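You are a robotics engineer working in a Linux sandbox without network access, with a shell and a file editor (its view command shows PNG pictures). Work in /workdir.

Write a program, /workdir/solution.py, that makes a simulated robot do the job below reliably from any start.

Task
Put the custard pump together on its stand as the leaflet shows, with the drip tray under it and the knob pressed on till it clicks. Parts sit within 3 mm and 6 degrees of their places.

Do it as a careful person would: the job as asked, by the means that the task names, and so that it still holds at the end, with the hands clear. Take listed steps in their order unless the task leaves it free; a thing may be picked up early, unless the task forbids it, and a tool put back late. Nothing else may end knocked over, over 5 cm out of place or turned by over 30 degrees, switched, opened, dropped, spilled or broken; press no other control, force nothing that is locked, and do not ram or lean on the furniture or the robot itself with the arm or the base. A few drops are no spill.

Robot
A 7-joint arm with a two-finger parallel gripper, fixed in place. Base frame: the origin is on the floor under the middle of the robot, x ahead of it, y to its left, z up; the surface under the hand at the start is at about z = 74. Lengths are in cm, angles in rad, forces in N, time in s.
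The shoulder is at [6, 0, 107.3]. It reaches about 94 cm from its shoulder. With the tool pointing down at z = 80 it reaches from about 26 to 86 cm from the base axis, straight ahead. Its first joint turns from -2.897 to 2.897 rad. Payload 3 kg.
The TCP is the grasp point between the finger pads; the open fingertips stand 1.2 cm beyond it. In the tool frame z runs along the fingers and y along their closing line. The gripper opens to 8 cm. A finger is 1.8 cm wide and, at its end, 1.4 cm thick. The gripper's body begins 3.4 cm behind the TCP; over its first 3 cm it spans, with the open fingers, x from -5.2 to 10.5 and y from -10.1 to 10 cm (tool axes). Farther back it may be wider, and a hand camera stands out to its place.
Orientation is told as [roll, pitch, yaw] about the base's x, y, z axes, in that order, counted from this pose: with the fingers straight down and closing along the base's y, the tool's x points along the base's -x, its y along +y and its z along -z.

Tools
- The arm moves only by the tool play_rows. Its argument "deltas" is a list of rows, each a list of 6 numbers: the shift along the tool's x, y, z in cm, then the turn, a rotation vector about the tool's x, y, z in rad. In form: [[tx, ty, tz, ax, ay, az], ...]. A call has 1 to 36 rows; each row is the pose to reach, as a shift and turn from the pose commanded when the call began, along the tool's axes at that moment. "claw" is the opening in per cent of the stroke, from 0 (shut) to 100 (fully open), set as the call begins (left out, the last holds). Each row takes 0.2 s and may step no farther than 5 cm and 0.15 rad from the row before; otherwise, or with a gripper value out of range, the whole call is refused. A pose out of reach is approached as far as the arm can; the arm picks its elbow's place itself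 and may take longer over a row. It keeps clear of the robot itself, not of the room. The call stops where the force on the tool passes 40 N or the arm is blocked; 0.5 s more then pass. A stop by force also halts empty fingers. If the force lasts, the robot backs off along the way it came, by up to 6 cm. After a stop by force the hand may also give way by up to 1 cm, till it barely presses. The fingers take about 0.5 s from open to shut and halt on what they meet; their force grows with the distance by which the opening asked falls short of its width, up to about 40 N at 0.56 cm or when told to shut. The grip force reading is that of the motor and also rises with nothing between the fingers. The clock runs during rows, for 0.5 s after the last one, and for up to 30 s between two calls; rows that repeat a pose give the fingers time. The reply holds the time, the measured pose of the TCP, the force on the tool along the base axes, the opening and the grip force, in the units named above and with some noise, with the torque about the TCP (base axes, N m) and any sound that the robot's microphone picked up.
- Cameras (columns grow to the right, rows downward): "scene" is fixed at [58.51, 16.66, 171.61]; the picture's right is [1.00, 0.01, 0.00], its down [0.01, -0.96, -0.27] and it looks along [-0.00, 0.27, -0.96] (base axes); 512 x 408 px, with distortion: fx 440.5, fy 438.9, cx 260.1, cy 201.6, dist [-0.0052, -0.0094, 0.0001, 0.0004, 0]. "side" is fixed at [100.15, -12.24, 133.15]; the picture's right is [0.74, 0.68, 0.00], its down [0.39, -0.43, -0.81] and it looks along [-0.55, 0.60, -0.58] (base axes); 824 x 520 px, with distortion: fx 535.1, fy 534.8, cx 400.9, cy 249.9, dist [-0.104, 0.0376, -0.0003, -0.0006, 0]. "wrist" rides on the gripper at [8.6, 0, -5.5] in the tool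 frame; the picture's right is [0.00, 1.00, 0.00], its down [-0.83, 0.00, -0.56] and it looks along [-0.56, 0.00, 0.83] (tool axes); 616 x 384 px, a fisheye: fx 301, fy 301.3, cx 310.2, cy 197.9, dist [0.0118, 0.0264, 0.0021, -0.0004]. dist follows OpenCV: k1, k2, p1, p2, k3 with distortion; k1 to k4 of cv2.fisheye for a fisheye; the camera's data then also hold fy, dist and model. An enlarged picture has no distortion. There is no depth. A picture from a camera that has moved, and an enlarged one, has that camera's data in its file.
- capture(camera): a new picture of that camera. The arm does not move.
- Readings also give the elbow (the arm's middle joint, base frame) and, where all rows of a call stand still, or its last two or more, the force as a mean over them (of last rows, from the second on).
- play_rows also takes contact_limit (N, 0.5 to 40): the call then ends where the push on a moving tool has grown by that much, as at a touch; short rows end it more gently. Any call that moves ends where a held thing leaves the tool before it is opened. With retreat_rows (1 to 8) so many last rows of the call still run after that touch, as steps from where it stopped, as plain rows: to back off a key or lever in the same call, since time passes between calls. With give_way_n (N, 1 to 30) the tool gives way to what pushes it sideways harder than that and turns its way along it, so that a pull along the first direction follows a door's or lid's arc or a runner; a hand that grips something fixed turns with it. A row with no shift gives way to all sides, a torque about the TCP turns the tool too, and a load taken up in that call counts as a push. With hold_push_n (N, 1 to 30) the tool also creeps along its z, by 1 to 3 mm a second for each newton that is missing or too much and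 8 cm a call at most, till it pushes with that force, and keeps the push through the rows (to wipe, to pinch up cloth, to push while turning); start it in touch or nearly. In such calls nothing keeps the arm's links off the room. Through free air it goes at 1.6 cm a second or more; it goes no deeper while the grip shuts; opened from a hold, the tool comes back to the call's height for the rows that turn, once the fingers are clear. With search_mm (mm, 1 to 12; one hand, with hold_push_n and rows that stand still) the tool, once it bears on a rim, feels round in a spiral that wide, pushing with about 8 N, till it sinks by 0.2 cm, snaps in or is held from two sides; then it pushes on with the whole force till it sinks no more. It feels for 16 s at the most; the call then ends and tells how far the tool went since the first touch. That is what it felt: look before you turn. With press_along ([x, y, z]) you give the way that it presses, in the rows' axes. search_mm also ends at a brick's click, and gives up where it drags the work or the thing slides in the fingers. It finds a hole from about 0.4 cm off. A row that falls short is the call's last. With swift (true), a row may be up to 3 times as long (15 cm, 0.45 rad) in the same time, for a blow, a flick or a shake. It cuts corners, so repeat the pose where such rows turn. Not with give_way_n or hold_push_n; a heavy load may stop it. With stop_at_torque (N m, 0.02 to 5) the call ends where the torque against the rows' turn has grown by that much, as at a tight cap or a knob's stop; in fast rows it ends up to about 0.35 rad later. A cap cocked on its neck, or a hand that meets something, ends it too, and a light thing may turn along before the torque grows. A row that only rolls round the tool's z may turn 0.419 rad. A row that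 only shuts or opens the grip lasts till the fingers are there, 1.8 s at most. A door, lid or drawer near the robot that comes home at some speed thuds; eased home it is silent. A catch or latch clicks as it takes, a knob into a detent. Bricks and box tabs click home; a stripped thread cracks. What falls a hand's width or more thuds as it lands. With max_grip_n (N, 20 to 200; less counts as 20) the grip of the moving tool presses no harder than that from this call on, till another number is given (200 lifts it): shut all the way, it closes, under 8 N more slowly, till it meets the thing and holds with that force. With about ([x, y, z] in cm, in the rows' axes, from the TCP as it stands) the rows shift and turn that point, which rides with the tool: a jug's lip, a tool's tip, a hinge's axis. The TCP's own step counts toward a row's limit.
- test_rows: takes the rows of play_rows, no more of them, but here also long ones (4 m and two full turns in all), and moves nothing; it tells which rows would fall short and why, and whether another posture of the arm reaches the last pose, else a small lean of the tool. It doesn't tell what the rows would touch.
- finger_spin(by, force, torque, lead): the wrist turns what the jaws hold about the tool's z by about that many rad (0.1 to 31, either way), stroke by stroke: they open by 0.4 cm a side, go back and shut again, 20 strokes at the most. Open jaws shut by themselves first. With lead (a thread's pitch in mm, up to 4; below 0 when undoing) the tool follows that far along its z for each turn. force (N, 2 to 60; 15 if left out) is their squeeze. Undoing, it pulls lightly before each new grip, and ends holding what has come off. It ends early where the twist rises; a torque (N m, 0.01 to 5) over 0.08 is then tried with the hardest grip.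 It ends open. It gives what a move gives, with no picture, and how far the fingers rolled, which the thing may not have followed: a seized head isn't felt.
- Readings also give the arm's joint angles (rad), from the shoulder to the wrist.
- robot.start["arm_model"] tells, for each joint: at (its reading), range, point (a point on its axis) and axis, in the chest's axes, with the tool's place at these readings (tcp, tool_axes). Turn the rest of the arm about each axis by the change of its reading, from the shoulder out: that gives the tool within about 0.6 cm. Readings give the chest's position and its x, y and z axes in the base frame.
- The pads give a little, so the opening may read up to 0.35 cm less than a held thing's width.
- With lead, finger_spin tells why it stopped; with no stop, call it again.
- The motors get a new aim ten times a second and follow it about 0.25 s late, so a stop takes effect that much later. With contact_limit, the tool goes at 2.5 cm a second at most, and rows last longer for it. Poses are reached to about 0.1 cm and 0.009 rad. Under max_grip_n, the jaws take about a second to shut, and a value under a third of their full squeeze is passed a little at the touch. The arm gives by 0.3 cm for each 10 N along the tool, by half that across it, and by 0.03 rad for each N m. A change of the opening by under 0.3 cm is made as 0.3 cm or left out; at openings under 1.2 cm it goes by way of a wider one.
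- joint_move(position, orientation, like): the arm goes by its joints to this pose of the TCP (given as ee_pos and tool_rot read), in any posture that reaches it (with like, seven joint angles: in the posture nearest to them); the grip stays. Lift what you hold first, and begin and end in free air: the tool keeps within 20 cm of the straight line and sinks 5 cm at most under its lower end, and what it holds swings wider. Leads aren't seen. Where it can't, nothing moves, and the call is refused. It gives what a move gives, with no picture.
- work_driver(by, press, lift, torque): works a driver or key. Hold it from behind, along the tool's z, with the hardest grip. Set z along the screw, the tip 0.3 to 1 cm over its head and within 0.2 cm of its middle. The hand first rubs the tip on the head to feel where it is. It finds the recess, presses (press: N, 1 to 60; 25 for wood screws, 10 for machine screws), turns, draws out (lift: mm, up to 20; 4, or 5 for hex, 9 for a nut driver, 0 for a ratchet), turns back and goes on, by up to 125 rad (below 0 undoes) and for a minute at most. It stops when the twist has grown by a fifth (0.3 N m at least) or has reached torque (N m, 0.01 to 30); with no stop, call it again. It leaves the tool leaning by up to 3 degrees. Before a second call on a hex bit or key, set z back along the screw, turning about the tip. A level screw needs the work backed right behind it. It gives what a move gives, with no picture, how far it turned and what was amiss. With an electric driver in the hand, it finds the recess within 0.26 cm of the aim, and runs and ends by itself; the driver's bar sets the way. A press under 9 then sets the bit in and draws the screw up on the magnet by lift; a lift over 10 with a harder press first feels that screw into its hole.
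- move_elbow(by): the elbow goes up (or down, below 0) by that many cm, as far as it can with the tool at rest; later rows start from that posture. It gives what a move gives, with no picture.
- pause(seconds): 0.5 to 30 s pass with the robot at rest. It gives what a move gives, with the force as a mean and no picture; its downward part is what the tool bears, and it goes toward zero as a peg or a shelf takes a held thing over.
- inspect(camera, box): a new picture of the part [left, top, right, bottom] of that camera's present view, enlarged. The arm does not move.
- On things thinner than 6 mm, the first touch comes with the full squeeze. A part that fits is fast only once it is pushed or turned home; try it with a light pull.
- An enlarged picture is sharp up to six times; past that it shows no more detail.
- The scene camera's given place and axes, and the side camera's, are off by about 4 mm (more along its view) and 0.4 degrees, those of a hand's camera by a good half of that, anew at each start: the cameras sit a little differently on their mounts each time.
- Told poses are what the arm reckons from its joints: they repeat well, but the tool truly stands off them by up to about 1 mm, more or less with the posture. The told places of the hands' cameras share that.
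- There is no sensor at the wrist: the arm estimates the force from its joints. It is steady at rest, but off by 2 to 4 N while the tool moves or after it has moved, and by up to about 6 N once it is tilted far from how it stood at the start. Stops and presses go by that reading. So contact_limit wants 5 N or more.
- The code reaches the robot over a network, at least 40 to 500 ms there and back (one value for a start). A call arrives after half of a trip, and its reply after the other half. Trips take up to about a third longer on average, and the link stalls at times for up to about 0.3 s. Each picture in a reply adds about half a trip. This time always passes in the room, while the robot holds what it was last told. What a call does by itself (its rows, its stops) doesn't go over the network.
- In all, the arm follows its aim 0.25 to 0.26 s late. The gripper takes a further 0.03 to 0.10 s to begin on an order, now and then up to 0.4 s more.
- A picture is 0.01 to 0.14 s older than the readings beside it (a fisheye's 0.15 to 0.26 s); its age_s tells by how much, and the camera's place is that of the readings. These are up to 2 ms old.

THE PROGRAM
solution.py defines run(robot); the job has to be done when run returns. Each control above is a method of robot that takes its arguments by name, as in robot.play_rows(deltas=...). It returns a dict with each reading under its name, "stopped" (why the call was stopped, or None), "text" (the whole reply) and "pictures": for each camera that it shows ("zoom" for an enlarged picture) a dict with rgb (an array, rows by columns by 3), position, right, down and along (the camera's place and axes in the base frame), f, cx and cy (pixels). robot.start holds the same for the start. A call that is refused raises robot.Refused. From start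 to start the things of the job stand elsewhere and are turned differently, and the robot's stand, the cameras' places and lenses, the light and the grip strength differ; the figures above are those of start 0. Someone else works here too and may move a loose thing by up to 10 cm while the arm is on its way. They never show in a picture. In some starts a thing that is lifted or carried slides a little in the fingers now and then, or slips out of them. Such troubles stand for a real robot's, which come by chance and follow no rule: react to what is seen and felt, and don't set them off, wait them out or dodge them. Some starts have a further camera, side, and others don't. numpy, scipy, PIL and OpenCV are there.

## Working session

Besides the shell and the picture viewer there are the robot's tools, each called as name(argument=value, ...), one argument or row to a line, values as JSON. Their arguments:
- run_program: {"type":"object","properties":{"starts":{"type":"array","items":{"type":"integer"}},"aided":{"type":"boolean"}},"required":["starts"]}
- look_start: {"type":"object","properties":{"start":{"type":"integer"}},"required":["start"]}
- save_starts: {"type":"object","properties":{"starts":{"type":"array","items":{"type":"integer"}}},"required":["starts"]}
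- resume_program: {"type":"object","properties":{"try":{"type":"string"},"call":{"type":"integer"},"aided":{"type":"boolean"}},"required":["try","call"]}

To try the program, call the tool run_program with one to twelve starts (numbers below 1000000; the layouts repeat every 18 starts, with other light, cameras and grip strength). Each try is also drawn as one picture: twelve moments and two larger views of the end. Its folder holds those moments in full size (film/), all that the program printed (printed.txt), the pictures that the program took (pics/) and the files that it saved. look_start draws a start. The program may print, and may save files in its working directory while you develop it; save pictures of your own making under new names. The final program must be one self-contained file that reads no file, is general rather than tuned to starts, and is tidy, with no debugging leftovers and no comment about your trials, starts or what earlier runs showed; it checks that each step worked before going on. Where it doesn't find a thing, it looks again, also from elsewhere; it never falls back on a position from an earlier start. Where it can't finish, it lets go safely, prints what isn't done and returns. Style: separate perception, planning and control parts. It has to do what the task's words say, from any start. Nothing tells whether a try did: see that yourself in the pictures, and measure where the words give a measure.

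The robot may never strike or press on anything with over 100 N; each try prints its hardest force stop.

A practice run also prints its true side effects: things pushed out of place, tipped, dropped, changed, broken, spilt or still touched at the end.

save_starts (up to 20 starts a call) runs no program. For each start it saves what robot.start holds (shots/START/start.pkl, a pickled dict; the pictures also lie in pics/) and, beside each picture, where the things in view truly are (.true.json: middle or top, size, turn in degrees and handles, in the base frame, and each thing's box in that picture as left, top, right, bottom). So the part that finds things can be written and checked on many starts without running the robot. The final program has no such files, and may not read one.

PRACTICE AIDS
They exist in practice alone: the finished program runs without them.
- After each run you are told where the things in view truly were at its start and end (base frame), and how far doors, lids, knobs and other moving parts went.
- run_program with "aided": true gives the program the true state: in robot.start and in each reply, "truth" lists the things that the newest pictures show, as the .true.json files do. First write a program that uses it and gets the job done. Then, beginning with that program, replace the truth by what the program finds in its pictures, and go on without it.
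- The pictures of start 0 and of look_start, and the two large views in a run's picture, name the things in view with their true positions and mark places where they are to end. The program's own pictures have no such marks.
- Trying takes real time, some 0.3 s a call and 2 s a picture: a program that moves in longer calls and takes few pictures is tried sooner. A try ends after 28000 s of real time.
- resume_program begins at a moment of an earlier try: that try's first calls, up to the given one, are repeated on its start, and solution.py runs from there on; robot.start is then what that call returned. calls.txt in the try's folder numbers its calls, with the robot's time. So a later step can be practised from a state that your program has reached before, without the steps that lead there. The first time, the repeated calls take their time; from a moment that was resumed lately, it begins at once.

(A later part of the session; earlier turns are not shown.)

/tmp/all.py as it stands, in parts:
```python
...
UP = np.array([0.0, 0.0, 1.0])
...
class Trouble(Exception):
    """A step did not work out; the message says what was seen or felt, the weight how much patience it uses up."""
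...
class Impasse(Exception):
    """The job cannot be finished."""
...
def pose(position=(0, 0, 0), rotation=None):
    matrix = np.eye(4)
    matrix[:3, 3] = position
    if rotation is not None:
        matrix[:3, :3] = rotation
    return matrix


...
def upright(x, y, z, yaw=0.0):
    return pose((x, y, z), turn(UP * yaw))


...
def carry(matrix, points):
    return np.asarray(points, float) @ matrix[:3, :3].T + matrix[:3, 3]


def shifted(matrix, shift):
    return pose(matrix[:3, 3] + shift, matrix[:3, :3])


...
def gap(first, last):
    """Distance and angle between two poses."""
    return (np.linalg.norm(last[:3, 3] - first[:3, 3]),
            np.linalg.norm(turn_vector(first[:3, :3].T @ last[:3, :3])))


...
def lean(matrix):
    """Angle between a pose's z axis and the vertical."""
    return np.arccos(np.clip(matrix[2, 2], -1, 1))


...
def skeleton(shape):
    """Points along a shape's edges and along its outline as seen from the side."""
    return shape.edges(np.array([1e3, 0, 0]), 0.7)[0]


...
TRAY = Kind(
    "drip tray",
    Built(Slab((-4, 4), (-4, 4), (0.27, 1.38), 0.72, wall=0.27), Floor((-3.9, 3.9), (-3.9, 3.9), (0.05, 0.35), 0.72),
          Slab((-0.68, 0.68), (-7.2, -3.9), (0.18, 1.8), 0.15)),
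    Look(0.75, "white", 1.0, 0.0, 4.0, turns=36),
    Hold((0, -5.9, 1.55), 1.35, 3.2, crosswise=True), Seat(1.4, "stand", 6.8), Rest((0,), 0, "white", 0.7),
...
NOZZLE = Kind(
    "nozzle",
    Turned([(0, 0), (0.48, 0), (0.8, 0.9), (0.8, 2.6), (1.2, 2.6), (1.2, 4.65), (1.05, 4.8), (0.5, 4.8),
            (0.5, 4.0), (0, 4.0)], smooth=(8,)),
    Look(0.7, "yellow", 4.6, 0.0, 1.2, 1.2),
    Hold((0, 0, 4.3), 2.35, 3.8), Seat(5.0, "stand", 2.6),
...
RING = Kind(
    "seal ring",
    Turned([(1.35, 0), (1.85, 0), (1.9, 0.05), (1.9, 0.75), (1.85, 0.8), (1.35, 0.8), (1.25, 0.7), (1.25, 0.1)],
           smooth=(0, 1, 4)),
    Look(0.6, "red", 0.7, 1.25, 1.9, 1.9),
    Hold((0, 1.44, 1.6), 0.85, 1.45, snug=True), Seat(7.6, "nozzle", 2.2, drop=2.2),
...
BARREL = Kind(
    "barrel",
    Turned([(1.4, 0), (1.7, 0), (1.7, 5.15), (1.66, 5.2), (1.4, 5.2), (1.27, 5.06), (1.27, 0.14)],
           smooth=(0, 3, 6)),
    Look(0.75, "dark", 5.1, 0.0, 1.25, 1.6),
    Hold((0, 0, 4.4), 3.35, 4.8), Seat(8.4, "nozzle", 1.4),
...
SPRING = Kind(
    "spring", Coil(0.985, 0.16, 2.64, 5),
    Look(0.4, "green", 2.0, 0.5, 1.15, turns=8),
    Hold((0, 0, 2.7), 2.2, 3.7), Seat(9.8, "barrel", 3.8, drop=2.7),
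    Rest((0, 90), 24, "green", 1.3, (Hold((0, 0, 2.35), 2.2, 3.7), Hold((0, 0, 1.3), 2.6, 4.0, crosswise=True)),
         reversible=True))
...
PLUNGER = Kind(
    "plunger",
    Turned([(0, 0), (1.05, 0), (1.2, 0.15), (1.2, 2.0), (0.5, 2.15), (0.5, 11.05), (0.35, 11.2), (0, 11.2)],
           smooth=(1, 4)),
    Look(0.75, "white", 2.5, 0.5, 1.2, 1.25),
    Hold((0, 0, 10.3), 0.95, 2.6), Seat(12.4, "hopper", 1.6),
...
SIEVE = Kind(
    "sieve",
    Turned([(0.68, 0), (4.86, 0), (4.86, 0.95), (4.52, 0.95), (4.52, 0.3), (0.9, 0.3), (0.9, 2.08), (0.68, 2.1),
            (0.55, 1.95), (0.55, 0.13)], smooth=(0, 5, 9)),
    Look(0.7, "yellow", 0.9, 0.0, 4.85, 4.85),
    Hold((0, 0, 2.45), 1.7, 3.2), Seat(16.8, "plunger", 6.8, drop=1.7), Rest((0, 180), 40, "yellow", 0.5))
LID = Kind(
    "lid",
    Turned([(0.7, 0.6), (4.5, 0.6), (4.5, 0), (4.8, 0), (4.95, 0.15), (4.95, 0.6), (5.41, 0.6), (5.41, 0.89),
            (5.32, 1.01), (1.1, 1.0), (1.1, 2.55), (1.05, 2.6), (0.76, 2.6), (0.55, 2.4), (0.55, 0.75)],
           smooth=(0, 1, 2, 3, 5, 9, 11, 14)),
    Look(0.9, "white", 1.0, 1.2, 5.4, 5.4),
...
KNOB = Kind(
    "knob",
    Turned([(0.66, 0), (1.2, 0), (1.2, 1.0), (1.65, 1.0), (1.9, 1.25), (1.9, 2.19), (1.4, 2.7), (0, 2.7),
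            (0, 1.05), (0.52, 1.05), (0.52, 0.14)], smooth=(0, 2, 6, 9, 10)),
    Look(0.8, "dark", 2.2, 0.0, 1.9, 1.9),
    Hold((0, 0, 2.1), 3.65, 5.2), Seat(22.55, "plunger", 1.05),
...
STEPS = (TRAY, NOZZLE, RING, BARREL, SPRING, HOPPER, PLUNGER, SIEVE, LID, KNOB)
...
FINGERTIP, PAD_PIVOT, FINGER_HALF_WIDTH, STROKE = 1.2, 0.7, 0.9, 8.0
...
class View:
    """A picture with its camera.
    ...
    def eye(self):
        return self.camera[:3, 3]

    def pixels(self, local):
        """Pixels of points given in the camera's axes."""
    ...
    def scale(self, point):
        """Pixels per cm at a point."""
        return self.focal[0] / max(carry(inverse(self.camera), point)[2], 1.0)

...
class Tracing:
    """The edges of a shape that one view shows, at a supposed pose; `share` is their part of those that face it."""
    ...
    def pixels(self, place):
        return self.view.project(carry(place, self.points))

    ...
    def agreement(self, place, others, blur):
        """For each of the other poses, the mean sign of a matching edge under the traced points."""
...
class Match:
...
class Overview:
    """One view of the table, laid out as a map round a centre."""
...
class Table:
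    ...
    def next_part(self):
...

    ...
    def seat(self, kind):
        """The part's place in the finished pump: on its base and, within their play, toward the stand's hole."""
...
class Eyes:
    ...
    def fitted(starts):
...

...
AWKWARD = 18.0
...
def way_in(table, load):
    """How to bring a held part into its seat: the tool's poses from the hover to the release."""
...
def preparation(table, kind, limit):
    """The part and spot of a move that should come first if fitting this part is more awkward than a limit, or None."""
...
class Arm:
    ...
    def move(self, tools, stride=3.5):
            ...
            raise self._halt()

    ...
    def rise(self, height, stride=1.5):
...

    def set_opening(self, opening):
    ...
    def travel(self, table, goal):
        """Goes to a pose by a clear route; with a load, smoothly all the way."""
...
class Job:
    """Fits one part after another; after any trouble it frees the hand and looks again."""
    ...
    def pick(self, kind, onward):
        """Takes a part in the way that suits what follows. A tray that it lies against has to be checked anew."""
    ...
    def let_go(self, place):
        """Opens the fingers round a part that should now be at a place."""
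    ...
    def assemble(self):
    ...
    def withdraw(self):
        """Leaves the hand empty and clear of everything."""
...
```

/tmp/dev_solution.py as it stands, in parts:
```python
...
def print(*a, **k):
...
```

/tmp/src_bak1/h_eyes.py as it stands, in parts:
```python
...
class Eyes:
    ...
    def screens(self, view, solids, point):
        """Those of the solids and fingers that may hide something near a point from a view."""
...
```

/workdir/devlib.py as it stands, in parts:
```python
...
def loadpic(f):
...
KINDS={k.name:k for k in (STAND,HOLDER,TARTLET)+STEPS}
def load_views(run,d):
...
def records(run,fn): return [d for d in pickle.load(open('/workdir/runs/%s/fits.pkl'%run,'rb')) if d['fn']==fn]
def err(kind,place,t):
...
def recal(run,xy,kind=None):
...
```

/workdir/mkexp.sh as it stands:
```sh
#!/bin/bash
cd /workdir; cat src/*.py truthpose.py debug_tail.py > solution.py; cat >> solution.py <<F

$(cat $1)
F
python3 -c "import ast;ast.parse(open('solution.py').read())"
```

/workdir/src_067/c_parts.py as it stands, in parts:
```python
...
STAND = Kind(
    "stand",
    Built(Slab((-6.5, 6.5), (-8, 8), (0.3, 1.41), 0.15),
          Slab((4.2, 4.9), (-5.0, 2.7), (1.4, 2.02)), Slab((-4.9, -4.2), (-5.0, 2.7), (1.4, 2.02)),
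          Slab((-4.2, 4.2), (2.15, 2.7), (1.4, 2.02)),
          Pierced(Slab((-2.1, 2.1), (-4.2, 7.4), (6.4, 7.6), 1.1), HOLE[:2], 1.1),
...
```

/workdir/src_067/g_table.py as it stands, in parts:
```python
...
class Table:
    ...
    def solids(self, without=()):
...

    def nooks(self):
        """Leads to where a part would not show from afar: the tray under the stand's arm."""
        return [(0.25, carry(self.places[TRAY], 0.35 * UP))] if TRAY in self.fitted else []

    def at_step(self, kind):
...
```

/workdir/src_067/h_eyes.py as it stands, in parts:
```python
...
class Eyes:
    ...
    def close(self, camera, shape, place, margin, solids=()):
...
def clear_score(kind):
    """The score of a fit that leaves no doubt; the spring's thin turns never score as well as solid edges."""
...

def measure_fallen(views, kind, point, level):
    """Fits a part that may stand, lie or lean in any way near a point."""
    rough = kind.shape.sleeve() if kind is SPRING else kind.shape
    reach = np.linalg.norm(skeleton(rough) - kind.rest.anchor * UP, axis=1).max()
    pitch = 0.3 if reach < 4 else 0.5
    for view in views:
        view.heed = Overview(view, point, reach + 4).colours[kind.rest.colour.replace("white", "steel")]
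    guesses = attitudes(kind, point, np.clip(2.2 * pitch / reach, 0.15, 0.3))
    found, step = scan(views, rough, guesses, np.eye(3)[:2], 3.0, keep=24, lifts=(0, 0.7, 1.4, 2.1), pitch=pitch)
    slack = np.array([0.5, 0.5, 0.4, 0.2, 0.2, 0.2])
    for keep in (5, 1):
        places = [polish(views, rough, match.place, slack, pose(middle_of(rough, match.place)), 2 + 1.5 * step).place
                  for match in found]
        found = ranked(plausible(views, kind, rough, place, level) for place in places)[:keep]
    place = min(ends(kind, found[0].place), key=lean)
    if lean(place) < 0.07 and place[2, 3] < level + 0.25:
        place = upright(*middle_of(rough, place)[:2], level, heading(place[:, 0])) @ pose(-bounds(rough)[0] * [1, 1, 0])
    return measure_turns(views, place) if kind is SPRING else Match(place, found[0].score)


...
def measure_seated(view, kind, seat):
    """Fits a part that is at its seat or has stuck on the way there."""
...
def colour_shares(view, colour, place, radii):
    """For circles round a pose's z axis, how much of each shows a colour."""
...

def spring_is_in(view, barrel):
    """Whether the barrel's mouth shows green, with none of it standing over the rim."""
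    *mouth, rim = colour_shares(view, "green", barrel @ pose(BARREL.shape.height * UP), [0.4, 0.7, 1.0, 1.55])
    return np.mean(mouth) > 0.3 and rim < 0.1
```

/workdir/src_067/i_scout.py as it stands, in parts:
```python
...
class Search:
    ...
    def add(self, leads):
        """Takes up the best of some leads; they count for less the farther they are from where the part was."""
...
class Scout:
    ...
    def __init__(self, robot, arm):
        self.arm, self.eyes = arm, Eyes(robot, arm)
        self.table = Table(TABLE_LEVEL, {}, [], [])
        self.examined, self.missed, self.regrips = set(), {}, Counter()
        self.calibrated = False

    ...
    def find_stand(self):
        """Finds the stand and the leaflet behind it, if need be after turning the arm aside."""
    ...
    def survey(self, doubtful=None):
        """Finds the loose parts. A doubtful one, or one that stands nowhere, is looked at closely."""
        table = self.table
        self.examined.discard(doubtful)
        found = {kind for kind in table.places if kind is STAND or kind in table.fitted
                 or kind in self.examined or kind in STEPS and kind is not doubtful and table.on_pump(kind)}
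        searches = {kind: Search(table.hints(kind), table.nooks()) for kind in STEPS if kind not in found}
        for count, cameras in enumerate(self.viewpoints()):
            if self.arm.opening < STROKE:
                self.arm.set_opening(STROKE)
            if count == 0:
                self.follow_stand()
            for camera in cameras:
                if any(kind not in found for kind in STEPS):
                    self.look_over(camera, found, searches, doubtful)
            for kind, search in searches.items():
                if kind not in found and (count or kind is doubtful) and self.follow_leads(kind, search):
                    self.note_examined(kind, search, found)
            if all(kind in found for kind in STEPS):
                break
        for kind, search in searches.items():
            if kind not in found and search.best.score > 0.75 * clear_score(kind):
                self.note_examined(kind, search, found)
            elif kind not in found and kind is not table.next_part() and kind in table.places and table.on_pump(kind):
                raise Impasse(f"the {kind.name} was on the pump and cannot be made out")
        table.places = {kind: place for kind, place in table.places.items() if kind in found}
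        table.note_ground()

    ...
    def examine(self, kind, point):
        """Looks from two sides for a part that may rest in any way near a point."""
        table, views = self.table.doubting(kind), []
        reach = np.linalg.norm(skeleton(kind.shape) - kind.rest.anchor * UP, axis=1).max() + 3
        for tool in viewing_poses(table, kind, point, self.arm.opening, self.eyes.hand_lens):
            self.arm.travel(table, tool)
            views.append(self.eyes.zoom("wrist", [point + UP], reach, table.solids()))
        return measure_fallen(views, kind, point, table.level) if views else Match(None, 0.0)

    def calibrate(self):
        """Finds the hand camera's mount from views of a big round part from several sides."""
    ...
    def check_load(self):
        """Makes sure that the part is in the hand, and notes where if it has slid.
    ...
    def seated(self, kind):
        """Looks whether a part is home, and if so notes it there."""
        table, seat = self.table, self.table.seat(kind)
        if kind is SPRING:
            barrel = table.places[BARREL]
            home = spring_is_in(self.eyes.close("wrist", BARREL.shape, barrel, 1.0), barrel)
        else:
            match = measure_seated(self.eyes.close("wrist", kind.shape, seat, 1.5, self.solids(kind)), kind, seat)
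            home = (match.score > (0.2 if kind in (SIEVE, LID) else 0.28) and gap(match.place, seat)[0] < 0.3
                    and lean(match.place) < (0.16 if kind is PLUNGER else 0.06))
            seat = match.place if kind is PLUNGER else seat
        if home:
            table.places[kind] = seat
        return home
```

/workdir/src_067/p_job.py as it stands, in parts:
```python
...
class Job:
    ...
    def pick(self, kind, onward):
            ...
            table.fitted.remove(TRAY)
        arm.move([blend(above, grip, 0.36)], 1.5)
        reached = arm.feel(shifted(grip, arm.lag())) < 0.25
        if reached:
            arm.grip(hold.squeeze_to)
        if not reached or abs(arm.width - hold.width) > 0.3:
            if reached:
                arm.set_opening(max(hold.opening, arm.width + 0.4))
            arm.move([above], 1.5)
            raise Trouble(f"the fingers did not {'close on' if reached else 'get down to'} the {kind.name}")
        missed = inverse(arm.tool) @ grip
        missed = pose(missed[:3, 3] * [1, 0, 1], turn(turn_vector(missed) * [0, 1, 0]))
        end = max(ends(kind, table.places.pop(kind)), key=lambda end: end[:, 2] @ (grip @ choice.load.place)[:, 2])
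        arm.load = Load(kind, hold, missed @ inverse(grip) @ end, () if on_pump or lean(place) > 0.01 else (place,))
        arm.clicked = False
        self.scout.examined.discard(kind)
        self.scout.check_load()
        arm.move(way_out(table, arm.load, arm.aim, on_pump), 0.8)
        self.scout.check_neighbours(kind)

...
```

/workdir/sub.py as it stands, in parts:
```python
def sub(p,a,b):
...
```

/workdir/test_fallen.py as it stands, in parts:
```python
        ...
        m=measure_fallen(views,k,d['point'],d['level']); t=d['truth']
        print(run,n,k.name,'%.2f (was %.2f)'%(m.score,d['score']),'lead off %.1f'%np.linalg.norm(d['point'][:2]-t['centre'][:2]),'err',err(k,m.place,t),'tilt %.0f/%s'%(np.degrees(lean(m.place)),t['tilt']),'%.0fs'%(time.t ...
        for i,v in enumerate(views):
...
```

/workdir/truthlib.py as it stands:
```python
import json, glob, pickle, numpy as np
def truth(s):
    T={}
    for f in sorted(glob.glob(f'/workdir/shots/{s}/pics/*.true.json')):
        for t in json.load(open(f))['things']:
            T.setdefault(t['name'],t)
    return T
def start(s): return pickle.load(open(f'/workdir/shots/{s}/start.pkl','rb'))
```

```bash
cd /workdir && python3 - <<'E'
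from sub import sub
sub('g_table.py','''    def nooks(self):
        """Leads to where a part would not show from afar: the tray under the stand's arm."""
        return [(0.25, carry(self.places[TRAY], 0.35 * UP))] if TRAY in self.fitted else []
''','''    def nooks(self, kind):
        """Leads to where a small part would not show from afar: the tray under the stand's arm."""
        small = kind in (NOZZLE, RING, SPRING, KNOB)
        return [(0.25, carry(self.places[TRAY], 0.35 * UP))] if small and TRAY in self.fitted else []
''')
sub('i_scout.py','table.nooks())','table.nooks(kind))')
sub('i_scout.py','''        self.examined, self.missed, self.regrips = set(), {}, Counter()
''','''        self.examined, self.missed, self.regrips, self.vain_grips = set(), {}, Counter(), []
''')
sub('i_scout.py','''        """Looks from two sides for a part that may rest in any way near a point."""
''','''        """Looks from two sides for a part that may rest in any way near a point.

        Where the fingers have reached for it in vain, only a fit that leaves no doubt counts.
        """
''')
sub('i_scout.py','''        return measure_fallen(views, kind, point, table.level) if views else Match(None, 0.0)
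''','''        if not views:
            return Match(None, 0.0)
        match = measure_fallen(views, kind, point, table.level)
        refuted = match.score < clear_score(kind) and any(other is kind and gap(match.place, place)[0] < 6
                                                          for other, place in self.vain_grips)
        bare_hopper = kind is LID and all(sieve_shows(view, match.place) for view in views)
        return Match(None, 0.0) if refuted or bare_hopper else match
''')
sub('i_scout.py','''            match = measure_seated(self.eyes.close("wrist", kind.shape, seat, 1.5, self.solids(kind)), kind, seat)
            home = (match.score > (0.2 if kind in (SIEVE, LID) else 0.28) and gap(match.place, seat)[0] < 0.3
                    and lean(match.place) < (0.16 if kind is PLUNGER else 0.06))
''','''            view = self.eyes.close("wrist", kind.shape, seat, 1.5, self.solids(kind))
            match = measure_seated(view, kind, seat)
            if kind in (SIEVE, LID):
                seen = match.score > 0.2 and sieve_shows(view, seat) == (kind is SIEVE)
            else:
                seen = match.score > 0.28
            home = seen and gap(match.place, seat)[0] < 0.3 and lean(match.place) < (0.16 if kind is PLUNGER else 0.06)
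''')
sub('h_eyes.py','''def spring_is_in(view, barrel):''','''def sieve_shows(view, disc):
    """Whether the sieve's yellow shows where a disc, be it the sieve or the lid, is supposed to be."""
    return colour_shares(view, "yellow", disc @ pose(0.5 * UP), [2.0, 2.7, 3.4]).mean() > 0.2


def spring_is_in(view, barrel):''')
sub('p_job.py','''            arm.move([above], 1.5)
            raise Trouble(f"the fingers did not''','''            arm.move([above], 1.5)
            self.scout.vain_grips.append((kind, place))
            raise Trouble(f"the fingers did not''')
sub('p_job.py','''        self.scout.examined.discard(kind)
        self.scout.check_load()
''','''        self.scout.examined.discard(kind)
        self.scout.vain_grips.clear()
        self.scout.check_load()
''')
E
cat > t_yellow.py <<'E'
exec(open('/workdir/devlib.py').read())
import os
S={'sieve':[],'lid':[],'fallen':[]}
for f in sorted(glob.glob('/workdir/runs/*/fits.pkl')):
    run=os.path.basename(os.path.dirname(f))
    try: R=[d for d in pickle.load(open(f,'rb')) if d['fn']=='seated' and d['kind'] in ('sieve','lid') or d['fn']=='fallen' and d['kind']=='lid']
    except Exception: continue
    for d in R:
        try: V=load_views(run,d)
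        except Exception: continue
        p=d['out'] if d['fn']=='fallen' else d.get('seat',d.get('place',d['out']))
        S['fallen' if d['fn']=='fallen' else d['kind']].append((round(float(min(colour_shares(v,'yellow',p@pose(.5*UP),[2,2.7,3.4]).mean() for v in V)),2),run))
for k,v in S.items(): v.sort(); print(k,len(v),v[:4],v[-4:])
E
python3 t_yellow.py
```

```text
sieve 50 [(0.81, '038_start73'), (0.84, '036_start62'), (0.88, '035_start52'), (0.88, '035_start54')] [(0.99, '035_start58'), (0.99, '036_start63'), (1.0, '033_start34'), (1.0, '034_start40')]
lid 57 [(0.0, '033_start25'), (0.0, '033_start30'), (0.0, '033_start31'), (0.0, '033_start32')] [(0.0, '059_start83'), (0.0, '059_start83'), (0.0, '060_start85'), (0.0, '070_start119')]
fallen 24 [(0.0, '033_start25'), (0.0, '035_start57'), (0.0, '038_start77'), (0.0, '052_start95')] [(0.0, '060_start85'), (0.0, '061_start92'), (0.0, '076_start114'), (0.0, '076_start114')]
```

```bash
cd /workdir && sed -i 's/bare_hopper/open_hopper/g' src/i_scout.py && cat > exp_floor.py <<'E'
def _run(robot):
    job = Job(robot); table = job.table; scout = job.scout
    job.arm.set_opening(STROKE)
    scout.find_stand()
    for k in STEPS[:3]:
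        table.places[k] = table.seat(k); table.fitted.append(k)
    table.places[BARREL] = upright(64, 10, table.level); scout.examined.add(BARREL)
    scout.survey(); scout.calibrate()
    table.places[BARREL] = upright(*table.places[TRAY][:2, 3], table.level)
    scout.find_stand = lambda: None
    job.handled = BARREL
    try: job.assemble()
    except (Impasse, *job.troubles) as reason: print(f"Stopping: {reason}.")
    job.withdraw(); print('The pump', [k.name for k in table.fitted])
E
./mkexp.sh exp_floor.py
```

```text
(no output)
```

resume_program(
  try="067_start114",
  call=197,
  aided=true,
)

```text
start 114: the program ran to its end; ended at 2262 s after 585 calls; force stops 0; side effects: cp barrel on the floor; picture: runs/077_start114/film.png
truly, at the start (base frame, cm): custard pump stand middle [59.9, 39.1, 77.8], turned -49.0 degrees; drip tray middle [35.7, 36.1, 74.9], turned 35.0 degrees; pump nozzle middle [44.4, 43.4, 76.4], turned 71.0 degrees; seal ring middle [65.9, 8.2, 74.4], turned 20.0 degrees; pump barrel middle [63.3, 15.4, 76.6], turned 105.0 degrees; plunger spring middle [60.2, 23.9, 75.3], turned 18.0 degrees; custard hopper middle [48.0, 59.8, 77.6], turned 134.0 degrees; pump plunger middle [75.7, 22.8, 80.1], turned -42.0 degrees; custard sieve middle [36.5, 54.3, 75.0], turned 45.0 degrees; hopper lid middle [46.3, 25.5, 75.3], turned -17.0 degrees; plunger knob middle [79.2, 32.4, 75.3], turned -14.0 degrees
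truly, at the end (base frame, cm): custard pump stand middle [59.9, 39.1, 77.8], turned -49.0 degrees; drip tray middle [57.3, 36.7, 76.4], turned -49.0 degrees; pump nozzle middle [58.4, 37.8, 81.4], turned 61.0 degrees; seal ring middle [58.4, 37.8, 82.0], turned -112.0 degrees; pump barrel middle [61.5, 3.8, 1.7], turned -25.0 degrees; plunger spring middle [60.2, 23.9, 75.3], turned 18.0 degrees; custard hopper middle [48.0, 59.8, 77.6], turned 134.0 degrees; pump plunger middle [75.7, 22.8, 80.1], turned -42.0 degrees; custard sieve middle [36.5, 54.3, 75.0], turned 45.0 degrees; hopper lid middle [46.3, 25.5, 75.3], turned -17.0 degrees; plunger knob middle [79.2, 32.4, 75.3], turned -14.0 degrees
truly, parts that move: pink tart box inner wall turns from 90 (shut) to 0 (open) degrees: -0 at the start, -0 to -0 on the way, -0 at the end
Stopping: the barrel is nowhere to be seen.
The pump ['nozzle', 'seal ring', 'drip tray']
```

```bash
cd /workdir && cp final_067.py solution.py; grep -n "fallen\|Looking\|Stopping\|PICK\|pick" runs/077_start114/log.txt | cut -c1-110 | head -70
```

```text
109:   fallen barrel 0.06 lead [58.3 37.6 82.4] err [-1.63 32.51 83.68] tilt 89.4/90 cpu 23
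118:   fallen barrel 0.11 lead [50.2 55.7 74. ] err [-9.88 54.91 75.16] tilt 25.0/90 cpu 20
145:   fallen barrel 0.25 lead [58.3 37.6 74. ] err [-5.67 35.01 75.43] tilt 78.0/90 cpu 45
157:PICK barrel (after #77)
167:Looking again: the barrel is not as it was.
209:   fallen barrel 0.12 lead [55.8 38.8 74.9] err [-2.73 31.85 76.21] tilt 54.8/90 cpu 41
217:   fallen barrel 0.07 lead [58.3 37.6 82.4] err [-1.63 32.46 83.66] tilt 89.6/90 cpu 23
243:   fallen barrel 0.10 lead [51.2 55.9 74. ] err [-11.15  54.22  77.55] tilt 50.7/90 cpu 17
253:   fallen barrel 0.22 lead [33.  22.1 74. ] err [-28.01  16.44  74.32] tilt 89.4/90 cpu 14
267:   fallen barrel 0.18 lead [54.4 31.3 74. ] err [-5.47 29.27 73.85] tilt 84.8/90 cpu 28
276:   fallen barrel 0.12 lead [44.2 57.9 74. ] err [-14.01  56.77  75.91] tilt 29.4/90 cpu 19
291:   fallen barrel 0.12 lead [47.6 55.3 74. ] err [-13.1   54.35  76.57] tilt 34.0/90 cpu 20
299:   fallen barrel 0.27 lead [58.6 34.7 75.7] err [-3.68 31.52 75.61] tilt 87.8/90 cpu 27
311:PICK barrel (after #168)
318:Looking again: the barrel is not as it was.
364:   fallen barrel 0.19 lead [57.8 35.3 75.5] err [-0.36 33.01 76.11] tilt 87.4/90 cpu 31
372:   fallen barrel 0.07 lead [58.3 37.6 82.4] err [-1.6  32.52 83.76] tilt 89.8/90 cpu 23
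398:   fallen barrel 0.10 lead [51.2 55.9 74. ] err [-7.87 53.81 75.65] tilt 44.9/90 cpu 16
408:   fallen barrel 0.22 lead [33.  22.1 74. ] err [-27.99  16.44  74.28] tilt 89.4/90 cpu 13
422:   fallen barrel 0.18 lead [54.4 31.3 74. ] err [-5.55 29.26 73.89] tilt 85.6/90 cpu 27
430:   fallen barrel 0.06 lead [44.2 57.9 74. ] err [-14.91  55.52  75.11] tilt 45.7/90 cpu 18
445:   fallen barrel 0.13 lead [47.4 55.3 74. ] err [-13.07  54.31  76.57] tilt 34.9/90 cpu 20
453:   fallen barrel 0.27 lead [55.7 38.2 75.7] err [-5.73 33.72 75.93] tilt 84.1/90 cpu 22
465:PICK barrel (after #257)
481:Looking again: the fingers did not close on the barrel.
521:   fallen barrel 0.25 lead [55.2 38.2 75.7] err [-5.31 34.66 75.63] tilt 90.0/90 cpu 23
527:   fallen barrel 0.06 lead [58.3 37.6 82.4] err [-5.49 35.8  82.99] tilt 78.5/90 cpu 23
555:   fallen barrel 0.11 lead [50.8 55.7 74. ] err [-13.54  54.89  76.6 ] tilt 32.2/90 cpu 18
563:   fallen barrel 0.21 lead [33.  22.1 74. ] err [-27.97  16.45  74.38] tilt 89.6/90 cpu 13
577:   fallen barrel 0.12 lead [47.8 55.1 74. ] err [-12.9   54.05  76.56] tilt 35.2/90 cpu 21
585:   fallen barrel 0.17 lead [52.7 32.8 76. ] err [-6.36 30.64 77.42] tilt 89.6/90 cpu 22
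598:   fallen barrel 0.12 lead [44.2 57.9 74. ] err [-14.03  56.77  75.9 ] tilt 29.3/90 cpu 20
608:   fallen barrel 0.24 lead [62.8 31.1 74. ] err [-1.81 30.56 76.19] tilt 90.0/90 cpu 24
627:PICK barrel (after #350)
650:Looking again: the barrel is not as it was.
691:   fallen barrel 0.26 lead [59.7 34.4 76.2] err [-3.42 31.75 75.93] tilt 86.4/90 cpu 27
698:   fallen barrel 0.07 lead [58.3 37.6 82.4] err [-1.6  32.49 83.66] tilt 89.7/90 cpu 22
726:   fallen barrel 0.13 lead [51.  55.9 74. ] err [-11.28  55.07  75.4 ] tilt 41.4/90 cpu 19
732:   fallen barrel 0.10 lead [49.2 54.9 74. ] err [-11.41  54.17  75.43] tilt 56.6/90 cpu 18
748:   fallen barrel 0.10 lead [52.8 32.8 76.3] err [-6.48 31.7  78.1 ] tilt 64.5/90 cpu 21
756:   fallen barrel 0.13 lead [33.  22.1 74. ] err [-28.05  16.5   74.58] tilt 89.0/90 cpu 13
770:   fallen barrel 0.15 lead [43.8 58.9 74. ] err [-15.53  57.51  75.27] tilt 36.7/90 cpu 18
778:   fallen barrel 0.10 lead [52.  24.1 74. ] err [-12.48  21.56  75.35] tilt 50.5/90 cpu 19
791:   fallen barrel 0.27 lead [55.7 38.1 75.7] err [-5.67 33.62 75.82] tilt 85.1/90 cpu 21
800:   fallen barrel 0.12 lead [79.4 30.1 75.4] err [18.66 26.   77.47] tilt 38.8/90 cpu 17
865:   fallen barrel 0.09 lead [48.6 54.7 74. ] err [-16.24  53.83  75.49] tilt 30.5/90 cpu 20
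872:   fallen barrel 0.13 lead [46.4  0.1 74. ] err [-17.18  -0.66  74.14] tilt 89.8/90 cpu 15
898:   fallen barrel 0.16 lead [51.  55.9 74. ] err [-13.42  55.05  76.56] tilt 30.0/90 cpu 18
906:   fallen barrel 0.21 lead [33.  22.1 74. ] err [-30.41  19.03  74.27] tilt 88.9/90 cpu 13
921:   fallen barrel 0.11 lead [90.6 19.7 74. ] err [29.62 12.76 75.09] tilt 47.8/90 cpu 14
931:   fallen barrel 0.06 lead [44.2 57.9 74. ] err [-15.45  56.11  76.44] tilt 48.9/90 cpu 17
947:   fallen barrel 0.17 lead [86.  17.7 74. ] err [27.13 12.09 75.32] tilt 41.4/90 cpu 16
955:   fallen barrel 0.06 lead [79.3 30.1 75.7] err [18.44 26.08 77.69] tilt 34.7/90 cpu 16
973:   fallen barrel 0.19 lead [105.6  12.3  74. ] err [42.45  8.9  73.94] tilt 86.8/90 cpu 12
984:   fallen barrel 0.09 lead [35.8  9.3 74. ] err [-26.23   8.59  74.84] tilt 89.3/90 cpu 11
994:Stopping: the barrel is nowhere to be seen.
```

```bash
cd /workdir && cat > t_round.py <<'E'
exec(open('/workdir/devlib.py').read())
import os,copy
def stats(views,k,place,point):
    reach = np.linalg.norm(skeleton(k.shape) - k.rest.anchor * UP, axis=1).max()
    out=[]
    for v in views:
        v.heed = Overview(v, point, reach + 4).colours[k.rest.colour.replace("white", "steel")]
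        t=Tracing(v,k.shape,place); r=np.abs(t.directions[:,2])<0.3
        row=[t.share]
        for m in (r,~r):
            u=copy.copy(t); u.points,u.directions=t.points[m],t.directions[m]
            row.append(u.agreement(place,place[None],1.5)[0])
        out.append(row+[r.mean() if len(r) else 0])
    return np.array(out)
want=sys.argv[1]
for f in sorted(glob.glob('/workdir/runs/*/fits.pkl')):
    run=os.path.basename(os.path.dirname(f))
    try: R=[d for d in records(run,'fallen') if d['kind']==want and d['score']>0.17]
    except Exception: continue
    for d in R:
        try: V=load_views(run,d)
        except Exception: continue
        k=KINDS[want]; s=stats(V,k,d['out'],d['point'])
        print(run,d['views'][0]['n'],'real ' if np.linalg.norm(err(k,d['out'],d['truth']))<1 else 'FALSE','%.2f'%d['score'],'tilt %.0f'%np.degrees(lean(d['out'])),'share',s[:,0],'round',s[:,1],'straight',s[:,2],'part',s[:,3])
if want=='barrel':
    m=recal('067_start114',(46.3,25.5))
    V=[View(loadpic('/workdir/runs/067_start114/pics/%d_zoom.png'%n),m) for n in (201,203)]
    for v in V: v.screens=None
    c=V[0].eye+V[0].camera[:3,2]*(75-V[0].eye[2])/V[0].camera[2,2]; c[2]=74
    r=measure_fallen(V,BARREL,c,74.); s=stats(V,BARREL,r.place,c); print('114 real',r.score,s.T)
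E
python3 t_round.py barrel
```

```text
Traceback (most recent call last):
  File "/workdir/t_round.py", line 24, in <module>
    print(run,d['views'][0]['n'],'real ' if np.linalg.norm(err(k,d['out'],d['truth']))<1 else 'FALSE','%.2f'%d['score'],'tilt %.0f'%np.degrees(lean(d['out'])),'share',s[:,0],'round',s[:,1],'straight',s[:,2],'part',s[:,3])
                                                           ~~~^^^^^^^^^^^^^^^^^^^^^^^
  File "<string>", line 41, in err
TypeError: 'NoneType' object is not subscriptable
```

```bash
cd /workdir && sed -i "s/'real ' if np.linalg.norm/'?' if d['truth'] is None else 'real ' if np.linalg.norm/" t_round.py && python3 t_round.py barrel
```

```text
033_start33 166 ? 0.43 tilt 0 share [1. 1.] round [0.49 0.44] straight [0.21 0.33] part [0.76 0.76]
035_start49 137 ? 0.39 tilt 0 share [1. 1.] round [0.49 0.37] straight [0.21 0.25] part [0.76 0.76]
038_start77 157 real  0.37 tilt 0 share [1. 1.] round [0.4  0.33] straight [0.2  0.14] part [0.76 0.76]
046_start86 99 real  0.29 tilt 90 share [1. 1.] round [0.27 0.27] straight [0.2  0.42] part [0.61 0.72]
070_start119 145 real  0.44 tilt 0 share [1. 1.] round [0.5  0.44] straight [0.26 0.25] part [0.76 0.76]
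076_start114 43 FALSE 0.22 tilt 90 share [1.   0.42] round [ 0.13 -0.02] straight [0.49 0.22] part [0.52 0.47]
076_start114 50 FALSE 0.23 tilt 90 share [1.   0.27] round [ 0.11 -0.03] straight [0.54 0.26] part [0.52 0.29]
077_start114 73 FALSE 0.25 tilt 78 share [1.   0.46] round [0.17 0.32] straight [0.46 0.08] part [0.56 0.83]
077_start114 132 FALSE 0.22 tilt 89 share [1. 1.] round [0.31 0.  ] straight [0.25 0.26] part [0.62 0.61]
077_start114 140 FALSE 0.18 tilt 85 share [0.92 0.58] round [0.07 0.05] straight [0.3  0.12] part [0.57 0.8 ]
077_start114 166 FALSE 0.27 tilt 88 share [0.66 0.59] round [0.35 0.05] straight [0.2  0.27] part [0.58 0.48]
077_start114 190 FALSE 0.19 tilt 87 share [0.46 0.93] round [-0.06  0.16] straight [0.16 0.43] part [0.7  0.55]
077_start114 222 FALSE 0.22 tilt 89 share [1. 1.] round [0.32 0.  ] straight [0.25 0.26] part [0.62 0.59]
077_start114 230 FALSE 0.18 tilt 86 share [0.92 0.6 ] round [0.08 0.04] straight [0.26 0.12] part [0.56 0.81]
077_start114 255 FALSE 0.27 tilt 84 share [0.78 0.81] round [0.26 0.19] straight [0.18 0.3 ] part [0.54 0.61]
077_start114 283 FALSE 0.25 tilt 90 share [0.79 0.81] round [0.08 0.14] straight [0.42 0.37] part [0.72 0.6 ]
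077_start114 311 FALSE 0.21 tilt 90 share [1. 1.] round [0.31 0.01] straight [0.25 0.26] part [0.62 0.59]
077_start114 327 FALSE 0.17 tilt 90 share [0.83 0.87] round [0.18 0.18] straight [0.25 0.07] part [0.42 0.56]
077_start114 342 FALSE 0.24 tilt 90 share [0.59 0.64] round [0.15 0.  ] straight [0.53 0.48] part [0.59 0.61]
077_start114 387 FALSE 0.26 tilt 86 share [0.77 0.67] round [0.46 0.13] straight [0.1 0.3] part [0.65 0.77]
077_start114 457 FALSE 0.27 tilt 85 share [0.79 0.81] round [0.26 0.15] straight [0.2  0.31] part [0.55 0.61]
077_start114 518 FALSE 0.21 tilt 89 share [1. 1.] round [ 0.34 -0.01] straight [0.26 0.26] part [0.59 0.61]
077_start114 549 FALSE 0.17 tilt 41 share [1.   0.99] round [0.49 0.04] straight [-0.02 -0.02] part [0.66 0.77]
077_start114 569 FALSE 0.19 tilt 87 share [1. 1.] round [0.06 0.17] straight [0.3 0.3] part [0.61 0.53]
114 real 0.21970965713262558 [[1.   1.  ]
 [0.17 0.29]
 [0.07 0.31]
 [0.74 0.61]]
```

```bash
cd /workdir && python3 - <<'E'
from sub import sub
sub('i_scout.py','''        Where the fingers have reached for it in vain, only a fit that leaves no doubt counts.
''','''        A fit counts for less where the fingers have reached for the part in vain.
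''')
sub('i_scout.py','''        refuted = match.score < clear_score(kind) and any(other is kind and gap(match.place, place)[0] < 6
                                                          for other, place in self.vain_grips)
        open_hopper = kind is LID and all(sieve_shows(view, match.place) for view in views)
        return Match(None, 0.0) if refuted or open_hopper else match
''','''        if kind is LID and all(sieve_shows(view, match.place) for view in views):
            return Match(None, 0.0)
        misses = sum(other is kind and gap(match.place, place)[0] < 6 for other, place in self.vain_grips)
        return Match(match.place, match.score * 0.93 ** misses)
''')
sub('h_eyes.py','''def measure_fallen(views, kind, point, level):''','''def heed_only(view, kind, point, radius):
    """Lets only edges beside a part's colour count. Steel has none of its own, so known straight edges are left out."""
    view.heed = Overview(view, point, radius).colours[kind.rest.colour.replace("white", "steel")]
    for shape, place in view.screens.members if view.screens and kind.rest.colour == "steel" else ():
        if shape is TRAY.shape or shape is STAND.shape:
            for pixel in np.int32(Tracing(view, shape, place, 900).pixels(place)).tolist():
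                cv2.circle(view.heed, pixel, int(0.3 * view.scale(point)), 0, -1)


def measure_fallen(views, kind, point, level):''')
sub('h_eyes.py','''        view.heed = Overview(view, point, reach + 4).colours[kind.rest.colour.replace("white", "steel")]
''','''        heed_only(view, kind, point, reach + 4)
''')
E
grep -n '"steel"\|"white"' src/c_parts.py | cut -c1-90
sed -i "s/'err',err(k,m.place,t),'tilt %.0f\/%s'%(np.degrees(lean(m.place)),t\['tilt'\])/'err',err(k,m.place,t),'tilt %.0f\/%s'%(np.degrees(lean(m.place)),t.get('tilt'))/" test_fallen.py
(python3 test_fallen.py 046_start86:99 038_start77:157 070_start119:145 076_start114:43:50 040_start3:plunger > /tmp/a.txt 2>&1 &) ; python3 test_fallen.py 077_start114:73:166:255:283:342:387:457:132; sleep 30; cat /tmp/a.txt
```

```text
99:    Look(0.75, "white", 1.0, 0.0, 4.0, turns=36),
100:    Hold((0, -5.9, 1.55), 1.35, 3.2, crosswise=True), Seat(1.4, "stand", 6.8), Rest((0
124:    Rest((0, 90), 20, "steel", 2.6, (Hold((0, 0, 3.8), 3.35, 4.8), Hold((0, 0, 2.6), 5
138:    Rest((0, 56, 90, 180), 14, "steel", 4.3, tuple(Hold((0, side, 6.3), 0.35, 2.4) for
143:    Look(0.75, "white", 2.5, 0.5, 1.2, 1.25),
145:    Rest((0, 94), 0, "white", 1.5,
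158:    Look(0.9, "white", 1.0, 1.2, 5.4, 5.4),
160:    Rest((0, 180), 72, "white", 0.8, tuple(Hold((0, side, -0.27), 0.3, 2.0) for side i
077_start114 73 barrel 0.05 (was 0.25) lead off 33.9 err [-1.67 32.41 75.4 ] tilt 87/90 47s
077_start114 132 barrel 0.22 (was 0.22) lead off 33.8 err [-28.01  16.44  74.32] tilt 89/90 13s
077_start114 166 barrel 0.02 (was 0.27) lead off 31.0 err [-3.27 32.72 75.82] tilt 88/90 24s
077_start114 255 barrel 0.07 (was 0.27) lead off 34.9 err [-3.78 35.02 75.85] tilt 84/90 22s
077_start114 283 barrel 0.04 (was 0.25) lead off 34.9 err [-8.5  31.56 75.57] tilt 89/90 22s
077_start114 342 barrel 0.03 (was 0.24) lead off 27.3 err [ 1.77 28.74 76.78] tilt 48/90 25s
077_start114 387 barrel 0.05 (was 0.26) lead off 30.6 err [-4.55 32.73 76.77] tilt 69/90 26s
077_start114 457 barrel 0.06 (was 0.27) lead off 34.8 err [-3.82 33.46 75.6 ] tilt 86/90 25s
046_start86 99 barrel 0.29 (was 0.29) lead off 0.0 err [-0.02  0.03 -0.03] tilt 90/90 22s
038_start77 157 barrel 0.37 (was 0.37) lead off 0.3 err [-0.06  0.    0.01] tilt 0/0 18s
070_start119 145 barrel 0.44 (was 0.44) lead off 0.3 err [ 0.07  0.1  -0.  ] tilt 0/0 17s
076_start114 43 barrel 0.19 (was 0.22) lead off 34.0 err [-0.78 31.37 76.26] tilt 90/90 34s
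076_start114 50 barrel 0.10 (was 0.23) lead off 32.4 err [-2.14 32.69 75.41] tilt 87/90 37s
040_start3 70 plunger 0.37 (was 0.37) lead off 4.3 err [ 0.03 -0.   -0.05] tilt 94/94 36s
040_start3 93 plunger 0.39 (was 0.39) lead off 4.3 err [ 0.08  0.07 -0.07] tilt 95/94 37s
```

```bash
cd /workdir && cat exp_drop.py
```

```text
def drop(job, kind, rng):
    arm, table = job.arm, job.table
    job.pick(kind, lambda rest, load: way_in(table.at_step(kind).without(kind), load))
    goal = way_in(table.at_step(kind), arm.load).tools[0]
    path = np.vstack(route(table, arm.aim, goal, arm.opening, arm.load))
    cut = max(2, int(len(path) * rng.uniform(0.15, 0.75)))
    speed = int(rng.integers(1, 3))
    rows = list(path[speed - 1::speed]); first = max(1, cut // speed)
    print('DROPPING', kind.name, 'at', rows[first - 1][:3, 3].round(1), 'speed', speed)
    try:
        arm.move(rows[:first])
        tail = [blend(arm.aim, path[min(cut + 2, len(path) - 1)], s) for s in (0.2, 0.45, 0.7, 1, 1)]
        arm.opening = min(arm.width + 1.2, 8)
        arm.play(tail, claw=100 * arm.opening / 8)
    except Trouble as e: print('   real slip', e)
    job.let_go(upright(*(arm.tool @ arm.load.place)[:2, 3], table.level), 3)
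def _run(robot):
    job = Job(robot); table = job.table
    rng = np.random.default_rng(int(abs(robot.start['ee_pos'][0] * 1000 + robot.start['pictures']['scene']['f'] * 10)) + SEED)
    job.scout.find_stand(); job.scout.survey(); job.scout.calibrate()
    for kind in rng.permutation(np.array(DROP, object)):
        if kind not in table.places: continue
        try:
            if not np.isfinite(fitting_cost(table, kind)) or not graspable(table, kind): print('RESULT', kind.name, 'skipped'); continue
            drop(job, kind, rng)
        except Trouble as e: print('Looking again (before drop):', e)
        unsure, story, n0 = True, [], SPY.n
        for attempt in range(6):
            try:
                if unsure:
                    job.free_hand(); job.scout.survey(job.handled); unsure = False
                t = TRUTH[NAME[kind.name]]; story.append('%s/%s' % (t['tilt'], round(t['foot_top_z'][0] - 74, 1)))
                if kind not in table.places: story.append('MISSING %s' % t['centre']); break
                if is_upright(table.places[kind]) and graspable(table, kind): story.append('OK'); break
                t0 = time.process_time()
                pickle.dump(({k.name: p for k, p in table.places.items()}, [p for _, p in table.others], table.ground, table.level), open('table_%03d_%s.pkl' % (SPY.n, kind.name.split()[-1]), 'wb'))
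                move = next(((m, s) for m in sorted(table.loose(), key=lambda o: gap(table.places[o], table.places[kind])[0]) if (m is kind or hinders(table, m, kind)) and (s := set_aside(table, m, kind)) is not None), None)
                print('   planned', move and (move[0].name, move[1][:3, 3].round(1), round(np.degrees(lean(move[1])))), 'cpu %.0f' % (time.process_time() - t0))
                if move is None: story.append('NO PLAN graspable=%s' % graspable(table, kind)); break
                if move[0] is not kind: story.append('move ' + move[0].name)
                job.put_aside(*move)
            except Trouble as e:
                print('Looking again:', e); story.append('[%s]' % e); unsure = True
        print('RESULT', kind.name, '#%d-%d' % (n0, SPY.n), ' > '.join(story))
        if unsure:
            job.free_hand(); job.scout.survey(job.handled)
        if kind not in table.places: globals()['STEPS'] = tuple(k for k in STEPS)
SEED = 0
DROP = [NOZZLE, RING, BARREL, SPRING, HOPPER, PLUNGER, SIEVE, LID, KNOB, TRAY]
```

```bash
cd /workdir && cat > exp_bystand.py <<'E'
def _run(robot):
    job = Job(robot); table = job.table; scout = job.scout; arm = job.arm
    rng = np.random.default_rng(int(abs(robot.start['ee_pos'][0] * 1000 + robot.start['pictures']['scene']['f'] * 10)))
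    kind = BARREL
    state = dict(stage=0)
    adv = job.advance
    def advance():
        if state['stage'] == 0 and scout.calibrated and table.next_part() is kind and not preparation(table, kind, AWKWARD):
            job.pick(kind, way_in)
            goal = way_in(table, arm.load).tools[0]
            angle = rng.uniform(-np.pi, 0)
            aside = table.places[STAND][:3, :3] @ (rng.uniform(4.2, 6.5) * np.array([np.cos(angle), np.sin(angle), 0]))
            arm.travel(table, shifted(goal, aside))
            state['stage'] = 1
            print('PLANTING', aside.round(1))
            job.let_go(upright(*(arm.tool @ arm.load.place)[:2, 3], table.level)); arm.rise(5)
            raise Trouble('PLANTED part lost')
        if kind in table.fitted: raise Impasse('test over')
        adv()
    job.advance = advance
    try: job.assemble()
    except (Impasse, *job.troubles) as reason: print(f"Stopping: {reason}.")
    job.withdraw(); print('The pump', kind.name, [k.name for k in table.fitted])
E
./mkexp.sh exp_bystand.py
```

```text
(no output)
```

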